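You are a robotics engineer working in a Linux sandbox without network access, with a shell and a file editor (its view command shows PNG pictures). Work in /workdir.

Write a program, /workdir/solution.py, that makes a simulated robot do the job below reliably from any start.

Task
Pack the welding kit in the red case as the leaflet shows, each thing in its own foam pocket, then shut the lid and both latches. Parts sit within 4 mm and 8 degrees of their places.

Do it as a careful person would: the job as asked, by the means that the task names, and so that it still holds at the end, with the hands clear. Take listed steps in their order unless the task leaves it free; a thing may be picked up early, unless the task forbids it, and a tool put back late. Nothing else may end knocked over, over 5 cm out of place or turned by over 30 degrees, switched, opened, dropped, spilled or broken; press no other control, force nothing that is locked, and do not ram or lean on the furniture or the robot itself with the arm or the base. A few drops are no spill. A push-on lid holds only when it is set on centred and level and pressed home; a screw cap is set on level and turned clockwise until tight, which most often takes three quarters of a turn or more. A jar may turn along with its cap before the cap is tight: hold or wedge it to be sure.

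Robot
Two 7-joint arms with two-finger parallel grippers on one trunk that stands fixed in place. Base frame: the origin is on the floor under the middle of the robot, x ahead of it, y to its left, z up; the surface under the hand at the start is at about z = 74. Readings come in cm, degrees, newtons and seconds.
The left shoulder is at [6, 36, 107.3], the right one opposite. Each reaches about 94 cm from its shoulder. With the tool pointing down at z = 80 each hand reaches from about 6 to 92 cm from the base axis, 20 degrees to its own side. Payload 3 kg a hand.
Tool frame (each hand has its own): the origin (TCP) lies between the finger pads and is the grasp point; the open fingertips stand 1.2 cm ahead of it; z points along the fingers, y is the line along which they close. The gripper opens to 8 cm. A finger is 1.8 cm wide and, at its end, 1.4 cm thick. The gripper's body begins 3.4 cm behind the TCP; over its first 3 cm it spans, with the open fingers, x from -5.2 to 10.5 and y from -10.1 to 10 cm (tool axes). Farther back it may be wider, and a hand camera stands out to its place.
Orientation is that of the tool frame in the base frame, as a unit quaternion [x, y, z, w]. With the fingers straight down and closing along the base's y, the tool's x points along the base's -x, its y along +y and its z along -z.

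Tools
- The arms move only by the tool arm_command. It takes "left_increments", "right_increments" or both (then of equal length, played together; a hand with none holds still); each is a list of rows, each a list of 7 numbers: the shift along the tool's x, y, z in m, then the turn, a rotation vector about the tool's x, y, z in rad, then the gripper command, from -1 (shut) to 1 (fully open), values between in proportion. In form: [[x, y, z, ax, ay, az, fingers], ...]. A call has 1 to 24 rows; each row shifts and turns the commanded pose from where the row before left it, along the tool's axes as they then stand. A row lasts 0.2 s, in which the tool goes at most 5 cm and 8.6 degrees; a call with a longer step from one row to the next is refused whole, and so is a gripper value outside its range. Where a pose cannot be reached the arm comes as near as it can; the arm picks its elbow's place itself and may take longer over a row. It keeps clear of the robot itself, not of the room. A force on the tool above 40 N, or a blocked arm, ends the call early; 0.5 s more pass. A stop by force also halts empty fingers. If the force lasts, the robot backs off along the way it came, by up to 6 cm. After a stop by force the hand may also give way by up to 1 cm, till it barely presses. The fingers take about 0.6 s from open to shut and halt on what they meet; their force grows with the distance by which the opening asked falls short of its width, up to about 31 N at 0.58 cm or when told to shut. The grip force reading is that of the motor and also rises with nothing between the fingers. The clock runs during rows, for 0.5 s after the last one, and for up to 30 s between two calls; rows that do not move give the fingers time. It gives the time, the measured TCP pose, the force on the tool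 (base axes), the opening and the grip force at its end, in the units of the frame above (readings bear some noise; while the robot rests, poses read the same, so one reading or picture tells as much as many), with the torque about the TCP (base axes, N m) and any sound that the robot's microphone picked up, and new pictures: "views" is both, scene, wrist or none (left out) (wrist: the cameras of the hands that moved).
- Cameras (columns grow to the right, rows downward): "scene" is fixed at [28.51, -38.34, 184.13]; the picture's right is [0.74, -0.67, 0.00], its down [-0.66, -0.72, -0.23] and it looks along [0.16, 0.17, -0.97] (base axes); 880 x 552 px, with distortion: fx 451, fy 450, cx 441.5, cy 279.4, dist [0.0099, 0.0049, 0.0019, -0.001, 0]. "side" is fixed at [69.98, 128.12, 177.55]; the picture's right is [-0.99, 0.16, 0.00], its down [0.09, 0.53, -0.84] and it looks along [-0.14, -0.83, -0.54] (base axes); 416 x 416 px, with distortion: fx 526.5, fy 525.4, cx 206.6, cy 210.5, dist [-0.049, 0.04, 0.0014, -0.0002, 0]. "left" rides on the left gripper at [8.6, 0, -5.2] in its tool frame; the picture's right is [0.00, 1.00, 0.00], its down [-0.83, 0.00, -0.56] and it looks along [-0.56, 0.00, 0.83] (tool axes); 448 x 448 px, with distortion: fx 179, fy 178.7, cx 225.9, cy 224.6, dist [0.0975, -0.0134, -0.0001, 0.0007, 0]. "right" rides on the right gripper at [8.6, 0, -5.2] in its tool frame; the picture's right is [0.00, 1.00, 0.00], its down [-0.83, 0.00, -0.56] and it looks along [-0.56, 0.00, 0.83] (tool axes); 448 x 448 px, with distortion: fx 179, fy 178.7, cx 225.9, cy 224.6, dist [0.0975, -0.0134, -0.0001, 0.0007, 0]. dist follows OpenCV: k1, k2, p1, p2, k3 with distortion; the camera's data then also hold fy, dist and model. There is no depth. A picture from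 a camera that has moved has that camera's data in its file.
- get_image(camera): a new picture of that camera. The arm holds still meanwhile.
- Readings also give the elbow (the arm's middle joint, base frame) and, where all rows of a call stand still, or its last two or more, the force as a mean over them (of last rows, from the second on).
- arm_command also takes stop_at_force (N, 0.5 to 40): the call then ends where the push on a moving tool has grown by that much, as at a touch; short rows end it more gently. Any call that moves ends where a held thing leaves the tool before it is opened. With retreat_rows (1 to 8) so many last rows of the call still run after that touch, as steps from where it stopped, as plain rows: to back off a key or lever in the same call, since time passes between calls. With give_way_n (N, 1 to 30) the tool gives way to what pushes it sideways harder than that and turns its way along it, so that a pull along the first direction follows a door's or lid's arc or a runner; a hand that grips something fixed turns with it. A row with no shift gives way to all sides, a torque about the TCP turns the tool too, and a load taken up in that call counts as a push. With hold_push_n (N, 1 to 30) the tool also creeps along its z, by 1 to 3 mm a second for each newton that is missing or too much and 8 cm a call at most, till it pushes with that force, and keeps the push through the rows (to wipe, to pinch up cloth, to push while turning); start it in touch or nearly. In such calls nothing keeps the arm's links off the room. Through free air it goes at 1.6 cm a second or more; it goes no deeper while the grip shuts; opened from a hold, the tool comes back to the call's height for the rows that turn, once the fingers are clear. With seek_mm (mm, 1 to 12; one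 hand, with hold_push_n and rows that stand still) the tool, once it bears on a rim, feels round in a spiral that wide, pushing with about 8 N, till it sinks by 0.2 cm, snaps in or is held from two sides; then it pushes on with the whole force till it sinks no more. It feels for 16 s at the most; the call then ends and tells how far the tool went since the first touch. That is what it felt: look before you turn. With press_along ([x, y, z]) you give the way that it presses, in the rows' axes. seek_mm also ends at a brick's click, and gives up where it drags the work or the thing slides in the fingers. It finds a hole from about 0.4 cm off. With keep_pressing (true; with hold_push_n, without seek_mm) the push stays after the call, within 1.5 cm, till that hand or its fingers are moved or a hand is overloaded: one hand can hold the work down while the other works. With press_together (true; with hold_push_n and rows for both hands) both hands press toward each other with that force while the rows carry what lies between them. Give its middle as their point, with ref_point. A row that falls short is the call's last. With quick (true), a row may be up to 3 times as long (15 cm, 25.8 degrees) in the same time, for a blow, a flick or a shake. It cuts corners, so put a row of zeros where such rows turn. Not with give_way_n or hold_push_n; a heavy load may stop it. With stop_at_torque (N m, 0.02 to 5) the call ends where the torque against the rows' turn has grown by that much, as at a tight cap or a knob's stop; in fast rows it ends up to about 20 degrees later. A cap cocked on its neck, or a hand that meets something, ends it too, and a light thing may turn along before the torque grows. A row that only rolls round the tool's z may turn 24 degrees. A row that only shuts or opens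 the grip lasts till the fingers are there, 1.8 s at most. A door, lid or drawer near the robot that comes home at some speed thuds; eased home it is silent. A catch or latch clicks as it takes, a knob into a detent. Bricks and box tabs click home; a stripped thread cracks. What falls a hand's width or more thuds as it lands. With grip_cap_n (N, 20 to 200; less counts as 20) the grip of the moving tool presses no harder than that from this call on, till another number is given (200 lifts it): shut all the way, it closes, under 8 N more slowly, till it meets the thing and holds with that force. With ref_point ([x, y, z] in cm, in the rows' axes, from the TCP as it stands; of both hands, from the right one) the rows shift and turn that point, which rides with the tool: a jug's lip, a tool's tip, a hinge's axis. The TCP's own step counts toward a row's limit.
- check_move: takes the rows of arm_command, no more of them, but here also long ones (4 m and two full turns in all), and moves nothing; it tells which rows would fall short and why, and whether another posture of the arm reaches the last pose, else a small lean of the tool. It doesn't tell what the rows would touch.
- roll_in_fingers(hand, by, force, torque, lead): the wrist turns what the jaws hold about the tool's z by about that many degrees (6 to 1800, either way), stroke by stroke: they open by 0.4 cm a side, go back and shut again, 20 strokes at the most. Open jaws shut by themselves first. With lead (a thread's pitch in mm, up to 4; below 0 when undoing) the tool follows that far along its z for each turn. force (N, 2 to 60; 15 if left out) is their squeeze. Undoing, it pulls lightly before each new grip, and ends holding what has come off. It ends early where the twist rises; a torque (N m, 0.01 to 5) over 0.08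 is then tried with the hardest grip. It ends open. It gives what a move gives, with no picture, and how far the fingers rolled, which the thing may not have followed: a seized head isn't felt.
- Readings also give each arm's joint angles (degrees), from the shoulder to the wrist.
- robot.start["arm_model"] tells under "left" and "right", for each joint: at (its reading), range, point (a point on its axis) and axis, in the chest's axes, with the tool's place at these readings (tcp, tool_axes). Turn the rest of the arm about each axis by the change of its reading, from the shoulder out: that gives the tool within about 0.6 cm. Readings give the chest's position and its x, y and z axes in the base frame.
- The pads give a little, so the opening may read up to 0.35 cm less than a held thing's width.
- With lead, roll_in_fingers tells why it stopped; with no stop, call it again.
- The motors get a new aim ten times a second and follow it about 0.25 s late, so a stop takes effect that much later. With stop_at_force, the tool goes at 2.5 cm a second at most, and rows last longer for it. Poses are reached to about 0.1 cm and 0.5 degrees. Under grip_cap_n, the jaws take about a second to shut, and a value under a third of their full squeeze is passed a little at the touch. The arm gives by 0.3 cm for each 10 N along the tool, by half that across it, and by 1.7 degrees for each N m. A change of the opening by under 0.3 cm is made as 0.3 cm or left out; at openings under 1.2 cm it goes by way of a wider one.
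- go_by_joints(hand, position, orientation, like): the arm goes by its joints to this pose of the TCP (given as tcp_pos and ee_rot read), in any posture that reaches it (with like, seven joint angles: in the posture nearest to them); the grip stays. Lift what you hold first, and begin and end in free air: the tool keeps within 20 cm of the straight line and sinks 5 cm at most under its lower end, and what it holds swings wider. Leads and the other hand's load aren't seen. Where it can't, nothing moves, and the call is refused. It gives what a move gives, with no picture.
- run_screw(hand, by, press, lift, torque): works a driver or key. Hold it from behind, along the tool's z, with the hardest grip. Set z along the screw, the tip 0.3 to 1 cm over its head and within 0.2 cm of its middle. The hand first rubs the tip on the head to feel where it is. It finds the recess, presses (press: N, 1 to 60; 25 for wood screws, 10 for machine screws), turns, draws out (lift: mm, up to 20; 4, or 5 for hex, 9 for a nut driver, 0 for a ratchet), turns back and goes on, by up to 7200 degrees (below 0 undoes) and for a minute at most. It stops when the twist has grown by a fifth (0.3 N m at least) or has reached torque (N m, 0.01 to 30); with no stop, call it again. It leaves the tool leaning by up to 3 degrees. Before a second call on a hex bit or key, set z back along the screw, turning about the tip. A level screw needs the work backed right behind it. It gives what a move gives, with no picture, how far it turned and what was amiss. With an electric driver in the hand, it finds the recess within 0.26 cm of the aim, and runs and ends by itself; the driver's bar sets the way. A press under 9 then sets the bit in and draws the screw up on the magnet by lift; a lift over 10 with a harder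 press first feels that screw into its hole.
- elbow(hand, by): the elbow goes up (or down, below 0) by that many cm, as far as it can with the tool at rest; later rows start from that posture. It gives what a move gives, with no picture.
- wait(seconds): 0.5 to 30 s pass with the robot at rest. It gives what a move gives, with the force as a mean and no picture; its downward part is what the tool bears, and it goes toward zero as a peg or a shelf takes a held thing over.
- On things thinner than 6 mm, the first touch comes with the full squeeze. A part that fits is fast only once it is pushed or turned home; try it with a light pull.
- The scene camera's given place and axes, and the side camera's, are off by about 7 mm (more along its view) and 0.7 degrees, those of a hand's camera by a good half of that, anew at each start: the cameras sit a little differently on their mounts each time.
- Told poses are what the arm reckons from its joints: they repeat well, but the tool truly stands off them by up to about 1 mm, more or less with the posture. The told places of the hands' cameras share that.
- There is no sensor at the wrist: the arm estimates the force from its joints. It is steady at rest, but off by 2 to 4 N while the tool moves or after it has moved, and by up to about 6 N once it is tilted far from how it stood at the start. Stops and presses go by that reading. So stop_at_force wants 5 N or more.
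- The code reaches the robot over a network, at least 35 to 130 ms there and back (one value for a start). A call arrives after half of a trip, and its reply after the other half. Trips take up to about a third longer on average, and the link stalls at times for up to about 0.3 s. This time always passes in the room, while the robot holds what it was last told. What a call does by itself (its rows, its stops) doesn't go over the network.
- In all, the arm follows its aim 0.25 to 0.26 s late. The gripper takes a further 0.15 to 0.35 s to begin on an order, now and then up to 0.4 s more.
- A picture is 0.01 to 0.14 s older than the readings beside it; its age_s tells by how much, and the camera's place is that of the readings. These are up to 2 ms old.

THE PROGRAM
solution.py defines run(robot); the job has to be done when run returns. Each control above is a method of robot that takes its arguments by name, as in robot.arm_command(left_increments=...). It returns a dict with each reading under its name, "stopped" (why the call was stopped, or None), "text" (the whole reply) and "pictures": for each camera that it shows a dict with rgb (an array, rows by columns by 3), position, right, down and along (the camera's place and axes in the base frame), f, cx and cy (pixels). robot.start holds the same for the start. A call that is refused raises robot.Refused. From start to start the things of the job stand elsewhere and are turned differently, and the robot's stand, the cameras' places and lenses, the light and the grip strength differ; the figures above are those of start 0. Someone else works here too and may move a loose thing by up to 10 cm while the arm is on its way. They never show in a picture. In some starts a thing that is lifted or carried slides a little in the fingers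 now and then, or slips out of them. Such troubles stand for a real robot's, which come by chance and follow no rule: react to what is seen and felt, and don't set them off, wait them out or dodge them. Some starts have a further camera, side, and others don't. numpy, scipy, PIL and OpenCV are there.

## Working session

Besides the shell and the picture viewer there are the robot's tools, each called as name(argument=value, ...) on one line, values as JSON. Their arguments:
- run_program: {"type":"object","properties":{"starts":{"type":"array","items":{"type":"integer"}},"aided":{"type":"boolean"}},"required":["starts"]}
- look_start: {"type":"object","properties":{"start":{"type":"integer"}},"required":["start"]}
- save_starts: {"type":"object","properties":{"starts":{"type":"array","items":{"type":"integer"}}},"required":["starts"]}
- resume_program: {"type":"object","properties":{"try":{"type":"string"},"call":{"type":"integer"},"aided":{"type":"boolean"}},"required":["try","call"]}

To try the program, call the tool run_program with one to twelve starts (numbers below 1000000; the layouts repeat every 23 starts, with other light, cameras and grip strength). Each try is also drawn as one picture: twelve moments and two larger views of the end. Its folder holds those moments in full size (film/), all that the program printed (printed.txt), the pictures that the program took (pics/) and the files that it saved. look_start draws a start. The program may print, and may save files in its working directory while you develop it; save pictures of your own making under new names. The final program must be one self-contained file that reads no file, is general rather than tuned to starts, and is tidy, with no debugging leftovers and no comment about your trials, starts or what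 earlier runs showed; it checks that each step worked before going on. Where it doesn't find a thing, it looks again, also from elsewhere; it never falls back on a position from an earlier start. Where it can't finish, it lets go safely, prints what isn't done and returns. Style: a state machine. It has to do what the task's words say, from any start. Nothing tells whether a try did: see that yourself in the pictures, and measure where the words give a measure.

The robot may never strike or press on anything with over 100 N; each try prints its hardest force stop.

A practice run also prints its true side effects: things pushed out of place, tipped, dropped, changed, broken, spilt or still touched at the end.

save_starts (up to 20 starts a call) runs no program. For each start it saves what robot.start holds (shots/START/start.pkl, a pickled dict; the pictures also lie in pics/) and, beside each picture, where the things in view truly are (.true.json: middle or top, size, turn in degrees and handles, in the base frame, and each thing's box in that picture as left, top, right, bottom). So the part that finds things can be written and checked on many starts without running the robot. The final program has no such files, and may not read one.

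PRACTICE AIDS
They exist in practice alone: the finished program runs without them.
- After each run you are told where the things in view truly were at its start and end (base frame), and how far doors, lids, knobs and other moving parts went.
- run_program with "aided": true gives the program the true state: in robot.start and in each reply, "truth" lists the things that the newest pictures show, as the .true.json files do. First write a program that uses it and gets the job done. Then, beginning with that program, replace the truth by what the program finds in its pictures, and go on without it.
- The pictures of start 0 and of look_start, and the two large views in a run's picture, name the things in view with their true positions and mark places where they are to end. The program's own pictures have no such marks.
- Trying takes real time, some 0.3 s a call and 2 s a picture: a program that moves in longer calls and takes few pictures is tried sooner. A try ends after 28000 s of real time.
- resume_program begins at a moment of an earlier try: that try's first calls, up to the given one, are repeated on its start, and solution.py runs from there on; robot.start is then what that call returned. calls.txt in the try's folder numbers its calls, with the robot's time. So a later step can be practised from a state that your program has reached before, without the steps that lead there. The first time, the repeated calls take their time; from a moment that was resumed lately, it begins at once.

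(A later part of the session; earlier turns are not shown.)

```bash
cd /workdir; cat src/e_scene.py; sed -n 1,240p src/f_plan.py
```

```text
# ---------------------------------------------------------------------------- what is known

@dataclass(eq=False)
class Part:
    """A thing that lies loose, the views in which it was last seen from near by, and whether it was put there."""
    kind: Kind
    pose: np.ndarray
    views: tuple = ()
    staged: bool = False

    @property
    def solids(self):
        return moved(self.pose, self.kind.solids)


class Scene:
    """The case with its lid, the furniture round it, and the things that are loose or packed."""

    def __init__(self, case):
        self.case = self.bench = case
        self.lid = LID_OPEN
        self.loose = []
        self.packed = {}
        self.mistakes = []

    def fixtures(self, lid=None, flaps=FLAPS):
        lid = lid_frame(self.lid if lid is None else lid)
        return moved(self.bench, [BENCH] + FURNITURE) + moved(self.case, [FOAM] + TRAY + moved(lid, LID + flaps))

    def things(self, without=None):
        """The loose and the packed things, leaving out one part or pocket."""
        packed = [moved(self.case @ pose, pocket.kind.solids) for pocket, pose in self.packed.items() if pocket is not without]
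        return sum([part.solids for part in self.loose if part is not without] + packed, [])

    def behind_lid(self, part):
        x, y, _ = carry(inverse(self.case), part.pose[:3, 3])
        return bool(x > 12 and abs(y) < 24)

    def on_bench(self, pose):
        x, y, _ = carry(inverse(self.bench), pose[:3, 3])
        return -19 < x < 45 and y > -43

    def empty_pockets(self):
        return [pocket for pocket in POCKETS if pocket not in self.packed]

    def missing(self, kind):
        """How many parts of a kind are neither packed nor found."""
        wanted = sum(pocket.kind is kind for pocket in self.empty_pockets()) if kind.pockets else 1
        return wanted - sum(part.kind is kind for part in self.loose)

    def forget(self, part):
        self.loose.remove(part)
        self.mistakes.append(part)

    def confirm(self, part, kind, pose, views):
        """Takes over what a near look has shown. Another part that was taken for this one is forgotten."""
        part.kind, part.pose, part.views = kind, pose, views
        if self.missing(kind) < 0:
            others = [other for other in self.loose if other.kind is kind and other is not part]
            self.loose.remove(others[0] if others else part)

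    def fit_case(self, views, reaches, arm=None, solids=()):
        """Fits the case's frame to the mouths of the empty pockets, or to the parts once all are in."""
        mouths = [pocket.edges for pocket in self.empty_pockets()]

        def edges(eye):
            return joined(mouths or [carry_edges(pose, pocket.kind.edges(carry(inverse(pose), eye)))
                                     for pocket, pose in self.packed.items()])

        doubt = (1, 1, 0.003, 0.02, 0.02, 2) if arm else (1, 1, 0.08, 0.08, 0.08, 2)
        solids = moved(self.case, TRAY) + list(solids) + (self.things() if mouths else moved(self.case, [SUNK_FOAM]))
        return fit(views, edges, level(self.case, FOAM_TOP), doubt, reaches, solids, arm=arm)

    def shows_lid_shut(self, view):
        points = plane_points(self.case, np.arange(-9, 10), np.arange(-16, 17), 4.8)
        return redness(view.sample(view.project(points)))[view.sees(points)].mean() > 0.5

    def fit_packed(self, views, pocket):
        return fit(views, pocket.kind.edges, self.case @ self.packed[pocket], (0.05, 0.05, 0.3, 2, 2, 1), (5, 3, 2, 1.5),
                   self.things(pocket) + moved(self.case, TRAY + [SUNK_FOAM]))

    def identify(self, views, part):
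        """The kind that fits a part best, of those that it may be taken for, and its fit."""
        fits = {}
        for kind in CUPS + NOSES if part.kind in CUPS + NOSES else [part.kind]:
            fits[kind] = self.fit_part(views, Part(kind, part.pose), (9, 6, 4, 2.5, 1.5), part)
        return max(fits.items(), key=lambda item: item[1].agreement + 0.05 * (item[0] is part.kind))

    def fit_part(self, views, part, reaches, without=None):
        doubt = (0.5, 0.5, 0.05 if len(views) > 1 else 0.01, 0.05, 0.05, 8)
        near = [view for view in views if np.linalg.norm(view.eye - part.pose[:3, 3]) < 30 + part.kind.radius]
        reaches = (12, 9, *reaches) if part.kind is WELDER else reaches
        return fit(near, part.kind.edges, part.pose, doubt, reaches, self.fixtures()[1:] + self.things(without or part))

    def detect(self, views):
        """Looks in the views for the things that are missing, the plainest first."""
        solids = moved(self.bench, FURNITURE) + moved(self.case, TRAY + moved(lid_frame(self.lid), LID))
        tops = {}
        for group in ([WELDER], [BLOCK], [TAPE], [FOOT], [KEY], [MARKER], [COUPLER], CUPS + NOSES, [BOLT]):
            wanted, finds = sum(self.missing(kind) for kind in group), []
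            if not wanted or not views:
                continue
            focus = group[0].focus
            top = tops[focus] = tops.get(focus) or TopView(views, self.bench, focus, solids)
            low = top.points[top.seen] * (1, 1, 0) + (0, 0, BENCH_HEIGHT + 1.5)
            free = top.seen.copy()
            free[top.seen] = distance(moved(self.case, [FOAM]) + self.things(), low) > 0.8
            for kind in group:
                for pose in top.guesses(kind, np.eye(4), free, 3 + wanted * (3 if kind is BOLT else 1)):
                    found = self.fit_part(views, Part(kind, pose), (5, 3, 1.5))
                    finds.append((found.agreement * found.count / (found.count + 20), Part(kind, found.pose)))
            settled = []
            for score, part in sorted(finds, key=lambda find: -find[0]):
                mistaken = any(other.kind is part.kind and apart(part.pose, other.pose)[0] < 0.6 for other in self.mistakes)
                if score > 0.45 and not mistaken and all(
                        apart(part.pose, other.pose)[0] > part.kind.radius for other in settled):
                    settled.append(part)
                    if self.missing(part.kind) > 0:
                        self.loose.append(part)


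# ---------------------------------------------------------------------------- planning

TILTS = (0, -8, 8, -15, 15, -22, 22, -28, 28, -34, 34, -40, 40, 46, 52, 58)


@dataclass(eq=False)
class Grasp:
    """The tool's frame in a part's, before the fingers close and after. A plain one is fit for packing."""
    before: np.ndarray
    after: np.ndarray
    width: float
    span: float
    cost: float = 0.0
    lift: float = 0.5
    rise: float = 4.5
    flat: float = 0.0
    plain: bool = True

    def way(self, pose):
        """The poses by which the tool leaves a part at a pose: up, then back along itself or flatter."""
        at = pose @ self.before
        lifted = shift(z=self.lift) @ at
        return [at, lifted, shift(*(-self.flat * unit(at[:2, 2]))) @ lifted @ shift(z=self.rise / at[2, 2])]


def tilted_tool(tilt, sink):
    """A tilted tool with its tips at height 0, centred on their lowest stretch; and how long that is."""
    pad = np.array([(x, 0, z) for x in np.linspace(-0.9, 0.9, 19) for z in np.linspace(-1.2, FINGERTIP, 25)])
    tilted = tool((0, 0, 0)) @ spin(y=tilt)
    x, _, z = carry(tilted, pad).T
    sunk = x[z < z.min() + sink]
    return shift(-(sunk.min() + sunk.max()) / 2, 0, -z.min()) @ tilted, np.ptp(sunk)


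@lru_cache(None)
def grasps(kind):
    """All the ways to take a part of this kind, the best first."""
    result = []
    for grip, tilt in itertools.product(kind.grips, TILTS):
        tilted, sunk = tilted_tool(tilt, min(1.3, kind.height - grip.at[2]))
        variants = ([(0, 0, 0)] + [(skew, 0, 0) for skew in grip.skews] + [(0, lean, 0) for lean in grip.leans]
                    + [(0, 0, offset) for offset in grip.offsets])
        for skew, lean, offset in variants:
            span = (grip.width + sunk * abs(np.sin(np.radians(skew)))) / np.cos(np.radians(skew))
            rise = max(0.0, (span / 2 + 2) * abs(np.sin(np.radians(lean))) + 0.2 - grip.at[2])
            cost = 0.08 * (abs(tilt) + abs(skew)) + 0.3 * abs(lean) + 6 * abs(offset) + 0.4 * np.hypot(*grip.at[:2])
            for yaw in grip.yaws if span + 0.6 < FULL_OPENING else ():
                before, after = (frame(np.add(grip.at, (0, 0, rise)), (0, 0, yaw + off))
                                 @ frame((offset, 0, 0), (lean, 0, 0)) @ tilted for off in (skew, 0))
                if not skew or distance(kind.solids, carry(before, cloud(fingers(span + 0.6), 0.5))).min() > 0.05:
                    grasp = Grasp(before, after, grip.width, span, cost, 1.6 if skew else 0.5,
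                                  plain=abs(tilt) <= 28 and not (skew or lean or offset))
                    result += [grasp] + [replace(grasp, cost=cost + 1, rise=2.3 - grasp.lift, flat=flat, plain=False)
                                         for flat in (0, 2.5) if tilt >= 15]
    return sorted(result, key=lambda grasp: grasp.cost)


@lru_cache(None)
def presses(kind):
    """All the ways to press on a part of this kind with the shut fingers."""
    result = []
    for top, yaw, tilt in itertools.product(kind.tops, range(0, 360, 15), (0, 15, 28, 40, 46, 52)):
        pose = frame(np.subtract(top, (0, 0, 0.2)), (0, 0, yaw)) @ tilted_tool(tilt, 0.05)[0]
        result.append(Grasp(pose, pose, 0, 0, 0.08 * tilt + 0.4 * np.hypot(*top[:2]), 0.8, 0.2, tilt / 25, False))
    return result


def plain_grasps(kind):
    return [grasp for grasp in grasps(kind) if grasp.plain]


def held(load):
    """The grasp in which a load is."""
    return Grasp(inverse(load.pose), inverse(load.pose), load.width, load.width)


@dataclass(frozen=True)
class LidHold:
    """An arm holds the lid by a latch's lip, with a tilt that changes from low to open."""
    arm: Arm
    latch: float
    tilts: tuple
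    low: float

    def pose(self, case, angle):
        at = carry(lid_frame(angle), (-16.5, self.latch, 2.4))
        return case @ tool(at) @ spin(y=np.interp(angle, (self.low, LID_OPEN), self.tilts))

    @property
    def firm(self):
        return abs(self.arm.width - 3.0) < 0.4

    def angle(self, case):
        """The lid's angle, from where the hand is."""
        return min(np.arange(LID_OPEN), key=lambda angle: apart(self.pose(case, angle), self.arm.pose)[0])

    def arc(self, case, start, end, step=2.5):
        return [self.pose(case, angle) for angle in np.linspace(start, end, int(abs(end - start) / step) + 2)]


@dataclass
class Pick:
    """A planned pick. With a pull, the shut fingers only press on the part and draw it that far."""
    arm: Arm
    part: Part
    grasp: Grasp
    opening: float
    hold: LidHold = None
    direct: bool = False
    pull: np.ndarray = None


class Router:
    """Finds the postures through which an arm can swing, as it is now, without touching."""

    LEVERS = np.array([1.1, 1.1, 0.9, 0.8, 0.35, 0.35, 0.18])
    WANTED = 0.9

    def __init__(self, arm, solids, chance):
        self.arm, self.solids, self.chance = arm, solids, chance

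    def room(self, angles, enough=1.2):
        arm = self.arm
        return arm.room_in(np.array(angles), self.solids, max(arm.opening, arm.width), arm.load, enough)

    def lengths(self, a, b):
        return np.linalg.norm((a - b) * self.LEVERS, axis=-1)

    def route(self, goal):
        """The stops on the way to the goal, as poses and postures."""
        arm, ends = self.arm, [self.arm.aim, goal]
        nodes = [goal] + [end @ shift(z=-back) for end in ends for back in (7, 15)]
        nodes += [shift(*(-back * unit(end[:2, 2])), up) @ end for end in ends for back, up in ((4, 0), (8, 2), (14, 7))]
        for end, facing, up, back in itertools.product(ends, ends, (4, 10, 20), (0, 14)):
            nodes.append(shift(*(end[:3, 3] - facing[:3, 3] + (-back, 0, up))) @ facing)
        angles, reachable = arm.postures(nodes)
        vias = angles[1:][reachable[1:] & (self.room(angles[1:]) > 0.5)]
        ends = [arm.angles, angles[0]]
        path = reachable[0] and (self.shortest(np.vstack([ends, vias]), 150) or self.explore(ends))
        if not path:
            raise NoWay(f"the {arm.side} arm has no clear way")
        stops = np.vstack([np.linspace(a, b, 2 + int(self.lengths(a, b) / 45))[1:] for a, b in zip(path, path[1:])])
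        return list(zip([*arm.chain(stops)[2][:-1], goal], stops))

    def shortest(self, nodes, tries, clear=()):
        """The shortest clear path from the first node to the second; legs are checked as they are needed."""
        rooms, lengths, clear = self.room(nodes), self.lengths(nodes[:, None], nodes), set(clear)
        costs = lengths + 4
        for _ in range(tries):
            before, path = dijkstra(costs, indices=1, return_predecessors=True)[1], [0]
            if before[0] < 0:
                break
            while path[-1] != 1:
                path.append(before[path[-1]])
            for a, b in set(zip(path, path[1:])) - clear:
                gone = np.linspace(0, lengths[a, b], 3 + int(lengths[a, b] / 1.2))
                needed = [np.maximum(rooms[end] - 0.15, np.minimum(0.1, rooms[end] - 0.15 + 0.1 * way))
                          for end, way in ((a, gone), (b, gone[::-1]))]
                if (self.room(np.linspace(nodes[a], nodes[b], len(gone))) < np.minimum(self.WANTED, np.min(needed, 0))).any():
                    costs[a, b] = costs[b, a] = 0
                    break
                clear.add((a, b))
            else:
                return list(nodes[path])
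        return None

    def explore(self, ends):
        """Grows a tree of short clear legs from each end until the two meet."""
        trees = [[([end], room)] for end, room in zip(ends, self.room(ends, 6))]
        for turn in range(240):
            tree, other = trees[turn % 2], trees[1 - turn % 2]
            heads, goals = (np.array([chain[-1] for chain, _ in t]) for t in (tree, other))
            rooms, gaps = np.array([room for _, room in tree]), self.lengths(heads[:, None], goals)
            roomy = np.argsort(self.chance.normal(0, 1.5, len(tree)) - rooms)[:4]
            near = np.argsort(gaps.min(1) - 4 * rooms + self.chance.normal(0, 8, len(tree)))[:4]
            sources = np.r_[near, np.resize(np.r_[roomy, near], 16)]
            steps = self.chance.normal(0, 1, (len(sources), 7)) * self.chance.uniform(1, 6, (len(sources), 1))
            steps = steps * (1, 1, 0.4, 1, 0.6, 1, 1) / self.LEVERS
            steps[:len(near)] = goals[gaps[near].argmin(1)] - heads[near]
            steps *= np.minimum(1, 12 / (self.lengths(steps, 0) + 1e-9))[:, None]
            rays = heads[sources, None] + np.linspace(0.125, 1, 8)[:, None] * steps[:, None]
            found = self.room(rays.reshape(-1, 7), 6).reshape(-1, 8)
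            good = ((found > np.minimum(self.WANTED, rooms[sources] - 0.02)[:, None])
                    & (np.abs(rays - self.arm.limits.mean(1)) < np.ptp(self.arm.limits, axis=1) / 2 + 3).all(-1))
            for k, (source, count) in enumerate(zip(sources, good.cumprod(1).sum(1))):
                if k < len(near) and count == 8 and gaps[source].min() < 12:
                    path = (tree[source][0] + other[gaps[source].argmin()][0][::-1])[::1 - 2 * (turn % 2)]
                    order = [0, *range(2, len(path)), 1]
                    nodes = np.array([path[0], path[-1], *path[1:-1]])
                    return self.shortest(nodes, 150, zip(order, order[1:])) or path
                if count > 1:
                    tree.append((tree[source][0] + [rays[k, count - 1]], found[k, count - 1]))
        return None


class Planner:
    """Finds routes, viewpoints, grasps and resting places that the arms can take without touching."""

    PLACE_HOVER = 4.3
    RELEASE = 0.4

    def __init__(self, scene, arms):
        self.scene, self.arms = scene, arms
        self.chance = np.random.default_rng(0)
        self.whim = 0.0

    def other(self, arm):
        return self.arms[arm is self.arms[0]]

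    def jitter(self, count):
        """Random costs, so that a step that has failed is planned differently."""
        return self.whim * self.chance.random(count)

    def obstacles(self, arm, hold=None, without=None):
        """What is in an arm's way while the other one is parked or holds the lid."""
        other = self.other(arm)
        pose = hold.pose(self.scene.case, hold.low) if hold else other.parking
        return self.scene.fixtures(hold.low if hold else None) + self.scene.things(without) + other.solids(pose)

    def route(self, arm, goal):
        """A way that also stays above any small thing that has not been seen yet."""
        bench, *solids = self.scene.fixtures() + self.scene.things() + self.other(arm).solids()
        lowest = arm.hand_room(np.array([arm.aim, goal]), [bench], arm.opening, arm.load, 5).min()
        return Router(arm, solids + [bench.moved(shift(z=np.clip(lowest - 1.2, 0, 3.5)))], self.chance).route(goal)

    def retreat(self, arm):
        """The roomiest pose a little way up or back from where an arm has stopped."""
        back = -unit(arm.pose[:3, 2] * (1, 1, 0))
        poses = [shift(*(back * far + (0, 0, up))) @ arm.pose for far, up in ((0, 3), (2, 2), (3, 0), (0, 1), (0, 0))]
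        solids = self.scene.fixtures() + self.scene.things() + self.other(arm).solids()
        return poses[arm.room(poses, solids, arm.width, arm.load).argmax()]

    def viewpoint(self, arms, target, far, hold=None, facing=None, oblique=0.0):
        """An arm and a pose from which its camera sees a point from about so far and so oblique."""
        poses, costs = [], []
        for yaw, tilt, up, scale in itertools.product(range(0, 360, 30), (0, 20, -20), (0, 17, 34), (1, 1.35, 1.8)):
            pose = tool((0, 0, 0), yaw) @ spin(y=tilt)
            way = (pose @ spin(y=up - CAMERA_SLANT))[:3, 2]
```

```bash
cd /workdir; sed -n 241,470p src/f_plan.py
```

```text
            poses.append(shift(*(target - way * far * scale - pose[:3, :3] @ CAMERA_AT)) @ pose)
            costs.append(abs(CAMERA_SLANT - up - tilt - oblique) + 0.6 * abs(tilt) + 0.2 * up + 60 * (scale - 1))
        best = (np.inf, None, None)
        for arm in arms:
            solids = self.obstacles(arm, hold)
            totals = (np.array(costs) + 10 * self.jitter(len(costs)) + 0.3 * np.linalg.norm(target - arm.shoulder)
                      + [0.15 * apart(pose, arm.aim if facing is None else facing)[1] for pose in poses])
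            for batch in np.array_split(np.argsort(totals), 9):
                rooms = arm.room([poses[k] for k in batch], solids, FULL_OPENING)
                good = [k for k, room in zip(batch, rooms) if room > 1.2 and poses[k][2, 3] > BENCH_HEIGHT + 6
                        and not hidden(solids, carry(poses[k], CAMERA_AT), target[None] + (0, 0, 1), 0, 0.75).any()]
                if good:
                    best = min(best, (totals[good[0]], arm, poses[good[0]]), key=lambda option: option[0])
                    break
        if best[1] is None:
            raise NoWay("no camera gets a view of that place")
        return best[1:]

    def insertions(self, arm, options, pocket, margin=0.1):
        """For each grasp: the cost of packing with it, and the part's frame in the pocket's as it is let go."""
        kind = pocket.kind
        solids = self.scene.fixtures(LID_OPEN) + self.scene.things() + self.other(arm).solids(self.other(arm).parking)
        turns = [spin(z=yaw) for yaw in np.arange(0, 360, kind.repeat or 15)]
        seats = np.array([[self.scene.case @ pocket.pose @ turn @ grasp.after for turn in turns] for grasp in options])
        seats, same = np.unique(np.round(seats.reshape(-1, 4, 4), 6) + 0.0, axis=0, return_inverse=True)
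        openings = np.zeros(len(seats))
        openings[same.ravel()] = np.repeat([grasp.width + self.RELEASE for grasp in options], len(turns))
        costs, heights = np.full(len(seats), np.inf), np.zeros(len(seats))
        untried = arm.room(shift(z=kind.depth + self.PLACE_HOVER) @ seats, solids, openings) > margin + 0.4
        for height in np.arange(0, kind.depth - margin - 0.1, 0.1):
            if untried.any():
                rooms = arm.room(shift(z=height) @ seats[untried], solids, openings[untried], enough=0.3)
                costs[untried] = np.where(rooms > margin / 2, 4 * height + 5 * (0.3 - rooms), np.inf)
                heights[untried] = height
                untried &= np.isinf(costs)
        costs += self.jitter(len(seats)) + [0.004 * apart(seat, tool(seat[:3, 3]))[1] for seat in seats]
        return [(costs[row].min(), shift(z=heights[row][costs[row].argmin()]) @ turns[costs[row].argmin()])
                for row in same.reshape(len(options), -1)]

    def pickups(self, arm, kind, options, pose, solids):
        """For each grasp: the cost of taking a part at a pose with it, and how wide to open for that."""
        ways = np.array([grasp.way(pose) for grasp in options])
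        ways = np.concatenate([ways, (ways[:, 1:2] + ways[:, 2:]) / 2], 1)
        spans, margins = np.array([(grasp.span, 0.1 if grasp.plain else 0.03) for grasp in options]).T
        costs, openings = np.full(len(ways), np.inf), np.zeros(len(ways))
        free = min(0.2, kind.skin.clearance(solids, pose[None], 1)[0] - 0.05)
        for play in (1.2, 0.6):
            chosen = np.flatnonzero(np.isinf(costs) & (spans + play <= FULL_OPENING))
            least = np.full(len(ways), 0.4)
            for stage, extra in enumerate((0, 0, 0.5, 0)):
                rooms = arm.room(ways[chosen, stage], solids, spans[chosen] + play, enough=0.4 + extra)
                carried = ways[chosen, stage] @ np.reshape([inverse(options[k].after) for k in chosen], (-1, 4, 4))
                least[chosen] = np.minimum(least[chosen], rooms - extra)
                chosen = chosen[(rooms > margins[chosen]) & (kind.skin.clearance(solids, carried, 0.3) > free)]
            costs[chosen] = [options[k].cost + 8 * (0.4 - least[k]) + 2 * (1.2 - play) for k in chosen]
            openings[chosen] = spans[chosen] + play
        for k in np.flatnonzero(np.isfinite(costs)):
            at = ways[k, 0]
            costs[k] += 0.004 * apart(at, tool(at[:3, 3]))[1] + 0.04 * np.linalg.norm(at[:3, 3] - arm.shoulder)
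        return costs + self.jitter(len(ways)), openings

    def picks(self, part, options, holds, pose=None):
        """The ways to take a part with these grasps while the lid is held so, each with its cost."""
        result = []
        for hold in holds:
            for arm in [self.other(hold.arm)] if hold else self.arms:
                costs, openings = self.pickups(arm, part.kind, options, part.pose if pose is None else pose,
                                               self.obstacles(arm, hold, part))
                result += [(costs[k], Pick(arm, part, options[k], openings[k], hold))
                           for k in np.flatnonzero(np.isfinite(costs))]
        return sorted(result, key=lambda way: way[0])

    def direct_pick(self, part, pocket, hold):
        """The best pick after which the part can go straight into its pocket."""
        ways, totals = self.picks(part, plain_grasps(part.kind), [hold]), []
        for arm in self.arms:
            own = [(cost, pick) for cost, pick in ways if pick.arm is arm]
            if own:
                packings = self.insertions(arm, [pick.grasp for _, pick in own], pocket)
                totals += [(cost + more, pick) for (cost, pick), (more, _) in zip(own, packings) if np.isfinite(more)]
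        return replace(min(totals, key=lambda way: way[0])[1], direct=True) if totals else None

    def holds(self, hold):
        """The lid left open, held as it is now, and held by any other arm."""
        present = [hold] if hold else []
        return [None] + present + [other for other in self.lid_holds() if not hold or other.arm is not hold.arm]

    def staged_pick(self, part, hold):
        """The best pick after which the part can be set down where it is easy to take."""
        ways = self.picks(part, grasps(part.kind), self.holds(hold))
        ways.sort(key=lambda way: way[0] + 3 * (way[1].hold is not hold))
        for _, pick in ways[:3] + ways[3::len(ways) // 4 + 1]:
            load = Load(part.kind, inverse(pick.grasp.after), pick.grasp.width)
            if self.resting_place(pick.arm, load, part.pose, pick.hold, part) is not None:
                return pick
        return None

    def pull(self, part, hold):
        """The shortest way to draw a part along the bench to where it can be picked."""
        kind, holds = part.kind, self.holds(hold)
        starts = self.picks(part, presses(kind), holds) if kind.tops else []
        options = list({pick.grasp: None for _, pick in starts})
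        around = self.scene.fixtures(LID_OPEN)[1:] + self.scene.things(part)
        for length in (4, 7, 10) if starts else ():
            ways = []
            for yaw in kind.pulls:
                step = (part.pose @ spin(z=yaw))[:3, 0] * length
                poses = np.array([shift(*step * share) @ part.pose for share in np.linspace(0, 1, length + 1)])
                rooms = kind.skin.clearance(around, poses, 0.5)
                if rooms.min() > rooms[0] - 0.1 and self.scene.on_bench(poses[-1]):
                    ends = {(pick.arm, pick.hold, pick.grasp): cost for cost, pick in self.picks(part, options, holds, poses[-1])}
                    drags = [(cost + ends[pick.arm, pick.hold, pick.grasp], pick) for cost, pick in starts
                             if (pick.arm, pick.hold, pick.grasp) in ends]
                    after = drags and self.picks(part, grasps(kind), holds, poses[-1])
                    if len(after) > 3:
                        cost, pick = min(drags, key=lambda way: way[0])
                        ways.append((cost + 2 * after[3][0], replace(pick, opening=0, pull=step)))
            if ways:
                return min(ways, key=lambda way: way[0])[1]
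        return None

    def pick(self, part, pocket, hold=None):
        """The best way to get a part: straight into its pocket, else by a resting place, else by a pull."""
        return self.direct_pick(part, pocket, hold) or self.staged_pick(part, hold) or self.pull(part, hold)

    def clear_up(self, part, hold):
        """A pick that takes a near neighbour of a part away."""
        gaps = {other: distance(other.solids, carry(part.pose, part.kind.shell)).min()
                for other in self.scene.loose if other is not part and other.kind.grips}
        near = sorted((other for other in gaps if gaps[other] < 5), key=gaps.get)
        return next(filter(None, (self.staged_pick(other, hold) for other in near)), None)

    def resting_place(self, arm, load, near, hold=None, without=None):
        """A frame on the bench at which the load can be set down, to be packed from there."""
        scene, kind, options = self.scene, load.kind, plain_grasps(load.kind)
        pocket = next(pocket for pocket in scene.empty_pockets() if pocket.kind is kind)
        packing = {hand: [grasp for grasp, (cost, _) in zip(options, self.insertions(hand, options, pocket, 0.12))
                          if np.isfinite(cost)] for hand in self.arms}
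        spots = plane_points(scene.bench, np.arange(-18, 25, 2.0), np.arange(-42, 48, 2.0), -FOAM_HEIGHT).reshape(-1, 3)
        things = scene.fixtures(LID_OPEN)[1:] + scene.things(without)
        spots = spots[distance(things, spots + (0, 0, 1.5)) > 3]
        turns = np.array([spin(z=yaw) for yaw in range(0, 360, 15 if kind.repeat else 45)])
        poses = (np.array([frame(spot) for spot in spots]).reshape(-1, 1, 4, 4) @ turns).reshape(-1, 4, 4)
        bounds = moved(scene.bench, [box(-40, -20.6, -60, 150, -5, 5), box(10, 48, -27, 27, -5, 5), box(-40, 48, 46, 90, -5, 5)])
        rooms = Skin(cloud(kind.solids, 1.5), 3).clearance(things + bounds, poses, 4)
        costs = 0.04 * np.linalg.norm((poses - near)[:, :3, 3], axis=1) - rooms + self.jitter(len(poses))
        poses = poses[[k for k in np.argsort(costs) if rooms[k] > 1.0]]
        now, later = self.obstacles(arm, hold, without), scene.fixtures(LID_OPEN) + scene.things(without)
        for first in range(0, len(poses), 200):
            batch = poses[first:first + 200]
            batch = batch[arm.room(batch @ inverse(load.pose), now, load.width + 1.2) > 0.1]
            for pose in batch[::len(batch) // 5 + 1]:
                if (np.isfinite(self.pickups(arm, kind, [held(load)], pose, now)[0][0])
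                        and any(np.isfinite(self.pickups(hand, kind, choice, pose, later)[0]).sum() > 1
                                for hand, choice in packing.items() if choice)):
                    return pose
        return None

    def lid_holds(self, lows=(12, 20, 30)):
        """For each arm that can, its best way of taking the lid down to one of these angles."""
        scene, holds = self.scene, []
        for arm in self.arms:
            choices = itertools.product(lows, LATCHES, (0, -15, 15, 30), (-10, -25, -40, -55))
            others = scene.things() + self.other(arm).solids(self.other(arm).parking)
            for low, latch, *tilts in sorted(choices, key=lambda c: (
                    2 * c[0] - 1.5 * c[1] * np.sign(arm.shoulder[1]) + 0.4 * abs(c[2]) + 0.2 * abs(c[3]))):
                hold, angles = LidHold(arm, latch, tuple(tilts), low), np.linspace(low, LID_OPEN, 6)
                poses = [hold.pose(scene.case, angle) for angle in angles]
                if arm.postures(poses + [poses[-1] @ shift(z=-4)])[1].all() and all(
                        arm.room(pose, scene.fixtures(angle, []) + others, 5)[0] > 0.3
                        for pose, angle in zip(poses, angles)):
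                    holds.append(hold)
                    break
        return holds

    def shutting_hold(self):
        holds = self.lid_holds((0,))
        if not holds:
            raise NoWay("no arm can take the lid all the way down")
        return holds[int(self.whim) % len(holds)]

    def touch(self, pocket):
        """An arm, a pose and an opening with which the fingertips rest on top of a packed part."""
        kind, seat = pocket.kind, self.scene.case @ self.scene.packed[pocket]
        grip = kind.grips[0]
        top, opening = kind.tops[0] if kind.tops else (0, 0, kind.height), max(0.0, grip.width - 2)
        poses = np.array([seat @ frame(top, (0, 0, yaw)) @ tilted_tool(tilt, 0.05)[0]
                          for tilt in TILTS[:9] for yaw in grip.yaws])
        ways = []
        for arm in self.arms:
            solids = self.obstacles(arm, None, pocket)
            good = np.all([arm.room(shift(z=up) @ poses, solids, opening) > 0.05 for up in (0, 4)], axis=0)
            ways += [(slant(pose) + 0.1 * apart(pose, arm.aim)[0], arm, pose) for pose in poses[good]]
        if not ways:
            raise NoWay(f"the packed {kind.name} cannot be touched")
        return *min(ways, key=lambda way: way[0])[1:], opening

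    def latch_push(self, latch):
        """An arm and the poses through which its shut fingertips fold a latch down, leaning as they must."""
        corners = np.array([(x, y, FINGERTIP) for x in (-0.9, 0.9) for y in (-1.4, 1.4)])
        angles, leans = np.array([-50, *range(-10, 91, 10)]), np.array([-15, -9, -4, 3, 10, 18, 26, 34])

        def pose(angle, hand):
            tips = carry(hand, corners)
            lead = tips @ (1, 0, -1)
            point = np.add((-12.9, latch, 3.1), carry(spin(y=-angle), (-2.8, 0, 0.15)))
            return self.scene.case @ shift(*(point - tips[lead > lead.max() - 0.1].mean(0))) @ hand

        for aside in (0, 14, 21, 27, 33, 39):
            ways = []
            for arm, yaw, side in itertools.product(self.arms, (0, 180, -15, 15, 165, 195), {aside, -aside}):
                poses = np.array([[pose(angle, spin(y=lean) @ tool((0, 0, 0), yaw, (side, 0, 0))) for lean in leans]
                                  for angle in angles])
                solids = self.scene.fixtures(0, []) + self.other(arm).solids(self.other(arm).parking)
                good = (arm.room(poses, solids, 0).reshape(poses.shape[:2]) > 0.05) & (leans < 87 - angles[:, None])
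                chosen = good.argmax(1)
                arc = list(poses[np.arange(len(angles)), chosen])
                if good.any(1).all() and np.ptp(arm.postures(arc)[0][:, 6]) < 120:
                    ways.append((leans[chosen].max() + abs((yaw + 90) % 180 - 90) + 0.01 * yaw + 9 * self.jitter(1)[0], arm, arc))
            if ways:
                return min(ways, key=lambda way: way[0])[1:]
        raise NoWay("no arm reaches the latch")
```

```bash
cd /workdir; sed -n 1,260p src/g_job.py
```

```text
# ---------------------------------------------------------------------------- the job

class State(Enum):
    FIND_CASE = auto()
    CALIBRATE = auto()
    SURVEY = auto()
    CHOOSE = auto()
    SEARCH = auto()
    INSPECT = auto()
    PULL = auto()
    PICK = auto()
    SET_DOWN = auto()
    INSERT = auto()
    CHECK = auto()
    PRESS = auto()
    REVIEW = auto()
    SHUT = auto()
    LATCH = auto()
    RECOVER = auto()
    FINISH = auto()


class Job:
    """The state machine. Each state is the method of its name, which gives the next state."""

    BENCH_POINTS = [(-17, -34), (-2, -33), (14, -33), (29, -35), (-18, -14), (-18, 6),
                    (-17, 27), (-16, 45), (-1, 46), (0, 28), (14, 28), (16, 43), (31, 37)]
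    POINTS_BEHIND_LID = [(24, -16), (24, 0), (24, 16)]
    PECKS = [(0, 0, 0), *0.1 * circle(6), *0.2 * circle(8)]
    PATIENCE = {State.CHOOSE: 40, State.SEARCH: 8, State.RECOVER: 10, State.PRESS: 6, State.SHUT: 4, State.LATCH: 7}

    def __init__(self, robot):
        self.robot = robot
        self.arms = [Arm(robot, "right"), Arm(robot, "left")]
        self.scene = self.planner = None
        self.hold = self.plan = None
        self.doubtful = None
        self.lost_at = None
        self.unlatched = list(LATCHES)
        self.resume = State.FIND_CASE
        self.visits = Counter()
        self.most_packed = 0

    def run(self):
        state = State.FIND_CASE
        while state is not State.FINISH and self.visits[state] < self.PATIENCE.get(state, 30):
            note(self, state)
            self.visits[state] += 1
            try:
                state = getattr(self, state.name.lower())()
            except (Setback, self.robot.Refused) as setback:
                print(f"{state.name}: {setback}")
                state = State.RECOVER
        self.finish()

    @property
    def pocket(self):
        return self.scene.empty_pockets()[0]

    # Moves and looks that several states share

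    def go(self, arm, goal):
        """Takes an arm to a pose by a clear way. The other one is parked unless it holds the lid."""
        other = self.planner.other(arm)
        if not (self.hold and self.hold.arm is other):
            self.park(other)
        for pose, angles in self.planner.route(arm, goal):
            arm.swing(pose, angles)

    def park(self, arm):
        if apart(arm.aim, arm.parking)[0] > 1:
            for pose, angles in self.planner.route(arm, arm.parking):
                arm.swing(pose, angles)

    def free_arms(self):
        return [arm for arm in self.arms if not arm.load and not (self.hold and self.hold.arm is arm)]

    def look_at(self, arms, target, far, **wishes):
        arm, pose = self.planner.viewpoint(arms, target, far, self.hold, **wishes)
        self.go(arm, pose)
        if arm.opening < FULL_OPENING:
            arm.grip(FULL_OPENING)
        return arm.look()

    def scan(self, points, far=21, **wishes):
        """Looks at as many of these points of the bench as can be seen, for the things that are missing."""
        views = []
        for point in points:
            try:
                views.append(self.look_at(self.free_arms(), carry(self.scene.bench, (*point, -FOAM_HEIGHT)),
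                                          far, **wishes))
            except NoWay as reason:
                note(self, "no look", point, reason)
        self.scene.detect(views)

    def scan_behind_lid(self, kinds, far=20, oblique=15):
        for hold in self.planner.holds(self.hold)[1:]:
            if any(self.scene.missing(kind) for kind in kinds):
                self.set_lid(hold)
                self.scan(self.POINTS_BEHIND_LID, far, oblique=oblique)

    def update_case(self, view, solids=()):
        for reaches in ((3, 2, 1.5, 1.5), (9, 6, 4, 3, 2, 1.5)):
            found = self.scene.fit_case([view], reaches, solids=solids)
            note(self, "case", found, self.scene.case)
            if found.agreement > 0.6 and found.count > 20:
                self.scene.case = found.pose
                return
        raise Setback("the foam does not show where it was")

    def take_lid(self, hold):
        """Pinches a latch of the lid by its edges."""
        arm, scene = hold.arm, self.scene
        if scene.lid == LID_OPEN:
            self.update_case(self.look_at([arm], carry(scene.case, (-3, hold.latch / 2, 0)), 18))
        else:
            self.park(arm)
        pinch = hold.pose(scene.case, scene.lid)
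        arm.grip(5.5)
        self.go(arm, pinch @ shift(z=-4))
        arm.move(pinch, stop_at_force=10)
        arm.grip(0, 20)
        self.hold = hold
        self.swing_lid(scene.lid)

    def swing_lid(self, angle):
        self.hold.arm.move(*self.hold.arc(self.scene.case, self.scene.lid, angle), step=1.5)
        self.scene.lid = angle
        if not self.hold.firm:
            raise Setback("the latch is not between the fingers")

    def leave_lid(self):
        arm, self.hold = self.hold.arm, None
        arm.grip(5.5)
        arm.move(arm.aim @ shift(z=-5))

    def set_lid(self, hold):
        """Has the lid held low in the given way, or stand open."""
        if not self.hold and self.scene.lid < LID_OPEN:
            self.take_lid(self.planner.shutting_hold())
        if self.hold and self.hold != hold:
            self.park(self.planner.other(self.hold.arm))
            self.swing_lid(LID_OPEN - 1)
            self.scene.lid = LID_OPEN
            self.leave_lid()
        if hold and not self.hold:
            self.take_lid(hold)
            self.swing_lid(hold.low)

    def lose(self, part, views):
        """Forgets a part that is not where it was thought to be, and looks for it in the views."""
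        self.scene.forget(part)
        self.lost_at = part.pose[:3, 3]
        self.scene.detect(views)
        return State.CHOOSE

    def approach(self):
        """Brings the fingers over the chosen part and fits it once more. Tells whether it is still there."""
        arm, part = self.plan.arm, self.plan.part
        arm.grip(self.plan.opening)
        self.go(arm, self.plan.grasp.way(part.pose)[2])
        views = [view for view in part.views if view.arm is arm] + [arm.look()]
        found = self.scene.fit_part(views, part, (4, 2.5, 1.5, 1.5))
        note(self, "hover", found, part.pose, part.kind)
        if not part.kind.repeat:
            found.pose[:3, :3] = part.pose[:3, :3]
        part.views = ()
        last = self.scene.fit_part(views[-1:], Part(part.kind, found.pose), (1.5,), part)
        note(self, "last", last, found.pose, part.kind)
        if last.count > 15 and last.agreement < 0.35 or apart(found.pose, part.pose)[0] > 0.6:
            return False
        part.pose = found.pose
        return True

    def fit_load(self, arm, view, doubt, reaches=(5, 3, 2, 1.5)):
        """Fits the frame of the load in the tool's. The doubt's axes are level, with y across the fingers."""
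        axes = spin(z=heading(arm.pose @ spin(z=90)) - 90)
        found = fit([view], arm.load.kind.edges, arm.pose @ arm.load.pose, doubt, reaches, axes=axes)
        note(self, "load", found, arm.pose @ arm.load.pose, arm.load.kind, axes)
        return replace(found, pose=inverse(arm.pose) @ found.pose)

    def follow_slide(self, arm, view):
        """Notices whether the load has slid in the fingers."""
        load = arm.load
        now = self.fit_load(arm, view, (0.01,) * 6, (1.5,))
        if now.agreement < load.agreement - 0.15:
            slid = self.fit_load(arm, view, (0.1, 0.02, 0.4, 0.2, 6, 1), (16, 10, 6, 3, 2, 1.5))
            if slid.agreement > now.agreement + 0.15:
                load.pose, load.agreement = slid.pose, slid.agreement

    def sits_well(self, pocket, views):
        """Whether the views show a packed part down in its pocket."""
        seat = self.scene.case @ self.scene.packed[pocket]
        found = self.scene.fit_packed(views, pocket)
        note(self, "check", found, seat, pocket.kind)
        return found.agreement > 0.55 and found.pose[2, 3] - seat[2, 3] < 0.25 and slant(found.pose) < 4

    # The states

    def find_case(self):
        for arm in self.arms:
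            arm.move(shift(z=max(0.0, 122 - arm.aim[2, 3])) @ arm.aim, arm.parking, step=4)
        arm = self.arms[0]
        for at in ((40, -18, 120), (48, -28, 122), (36, -5, 118)):
            arm.move(tool(at) @ spin(y=10), step=4)
            view = arm.look()
            scene = Scene(spot_case(view))
            found = scene.fit_case([view], (5, 4, 3, 2, 1.5))
            note(self, "spot", found, scene.case)
            if found.agreement > 0.6:
                self.scene = Scene(level(found.pose, FOAM_TOP))
                self.planner = Planner(self.scene, self.arms)
                return State.CALIBRATE
        raise Setback("the case is not in sight")

    def calibrate(self):
        """Learns from the foam's pockets how each hand's camera sits on its mount."""
        self.resume = State.CALIBRATE
        for arm, y in zip(self.arms, (-4, 3)):
            views = []
            for far, yaw, oblique in ((30, 0, 10), (21, 80, 10), (16, 0, 34), (15, 0, 0), (20, -80, 10), (15, -80, 34)):
                views.append(self.look_at([arm], carry(self.scene.case, (-3, y, 0)), far,
                                          facing=tool((0, 0, 0), yaw), oblique=oblique))
                found = self.scene.fit_case(views, (8, 6, 4, 3, 2, 1.5), arm)
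                self.scene.case = found.pose
            note(self, "calibrate", found, self.scene.case)
            if found.agreement < 0.7:
                raise Setback(f"the {arm.side} camera's pictures do not agree")
        self.scene.bench = level(self.scene.case, FOAM_TOP)
        return State.SURVEY

    def survey(self):
        self.resume = State.SURVEY
        self.set_lid(None)
        self.scan(self.BENCH_POINTS)
        self.resume = State.CHOOSE
        self.scan_behind_lid(KIT)
        return State.CHOOSE

    def choose(self):
        """Plans how to get a part for the leaflet's next pocket, if need be by first moving a neighbour away."""
        scene, planner = self.scene, self.planner
        if not scene.empty_pockets():
            return State.REVIEW
        kind = self.pocket.kind
        parts = sorted((part for part in scene.loose if part.kind is kind), key=lambda part: (
            not part.views, not part.staged, scene.behind_lid(part) != bool(self.hold)))
        plans = itertools.chain((planner.pick(part, self.pocket, self.hold) for part in parts),
                                (planner.clear_up(part, self.hold) for part in parts if not scene.missing(kind)))
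        self.plan = next(filter(None, plans), None)
        if self.plan:
            self.set_lid(self.plan.hold)
            if not self.plan.part.views:
                return State.INSPECT
            return State.PICK if self.plan.pull is None else State.PULL
        if scene.missing(kind):
            return State.SEARCH
        for part in parts:
```

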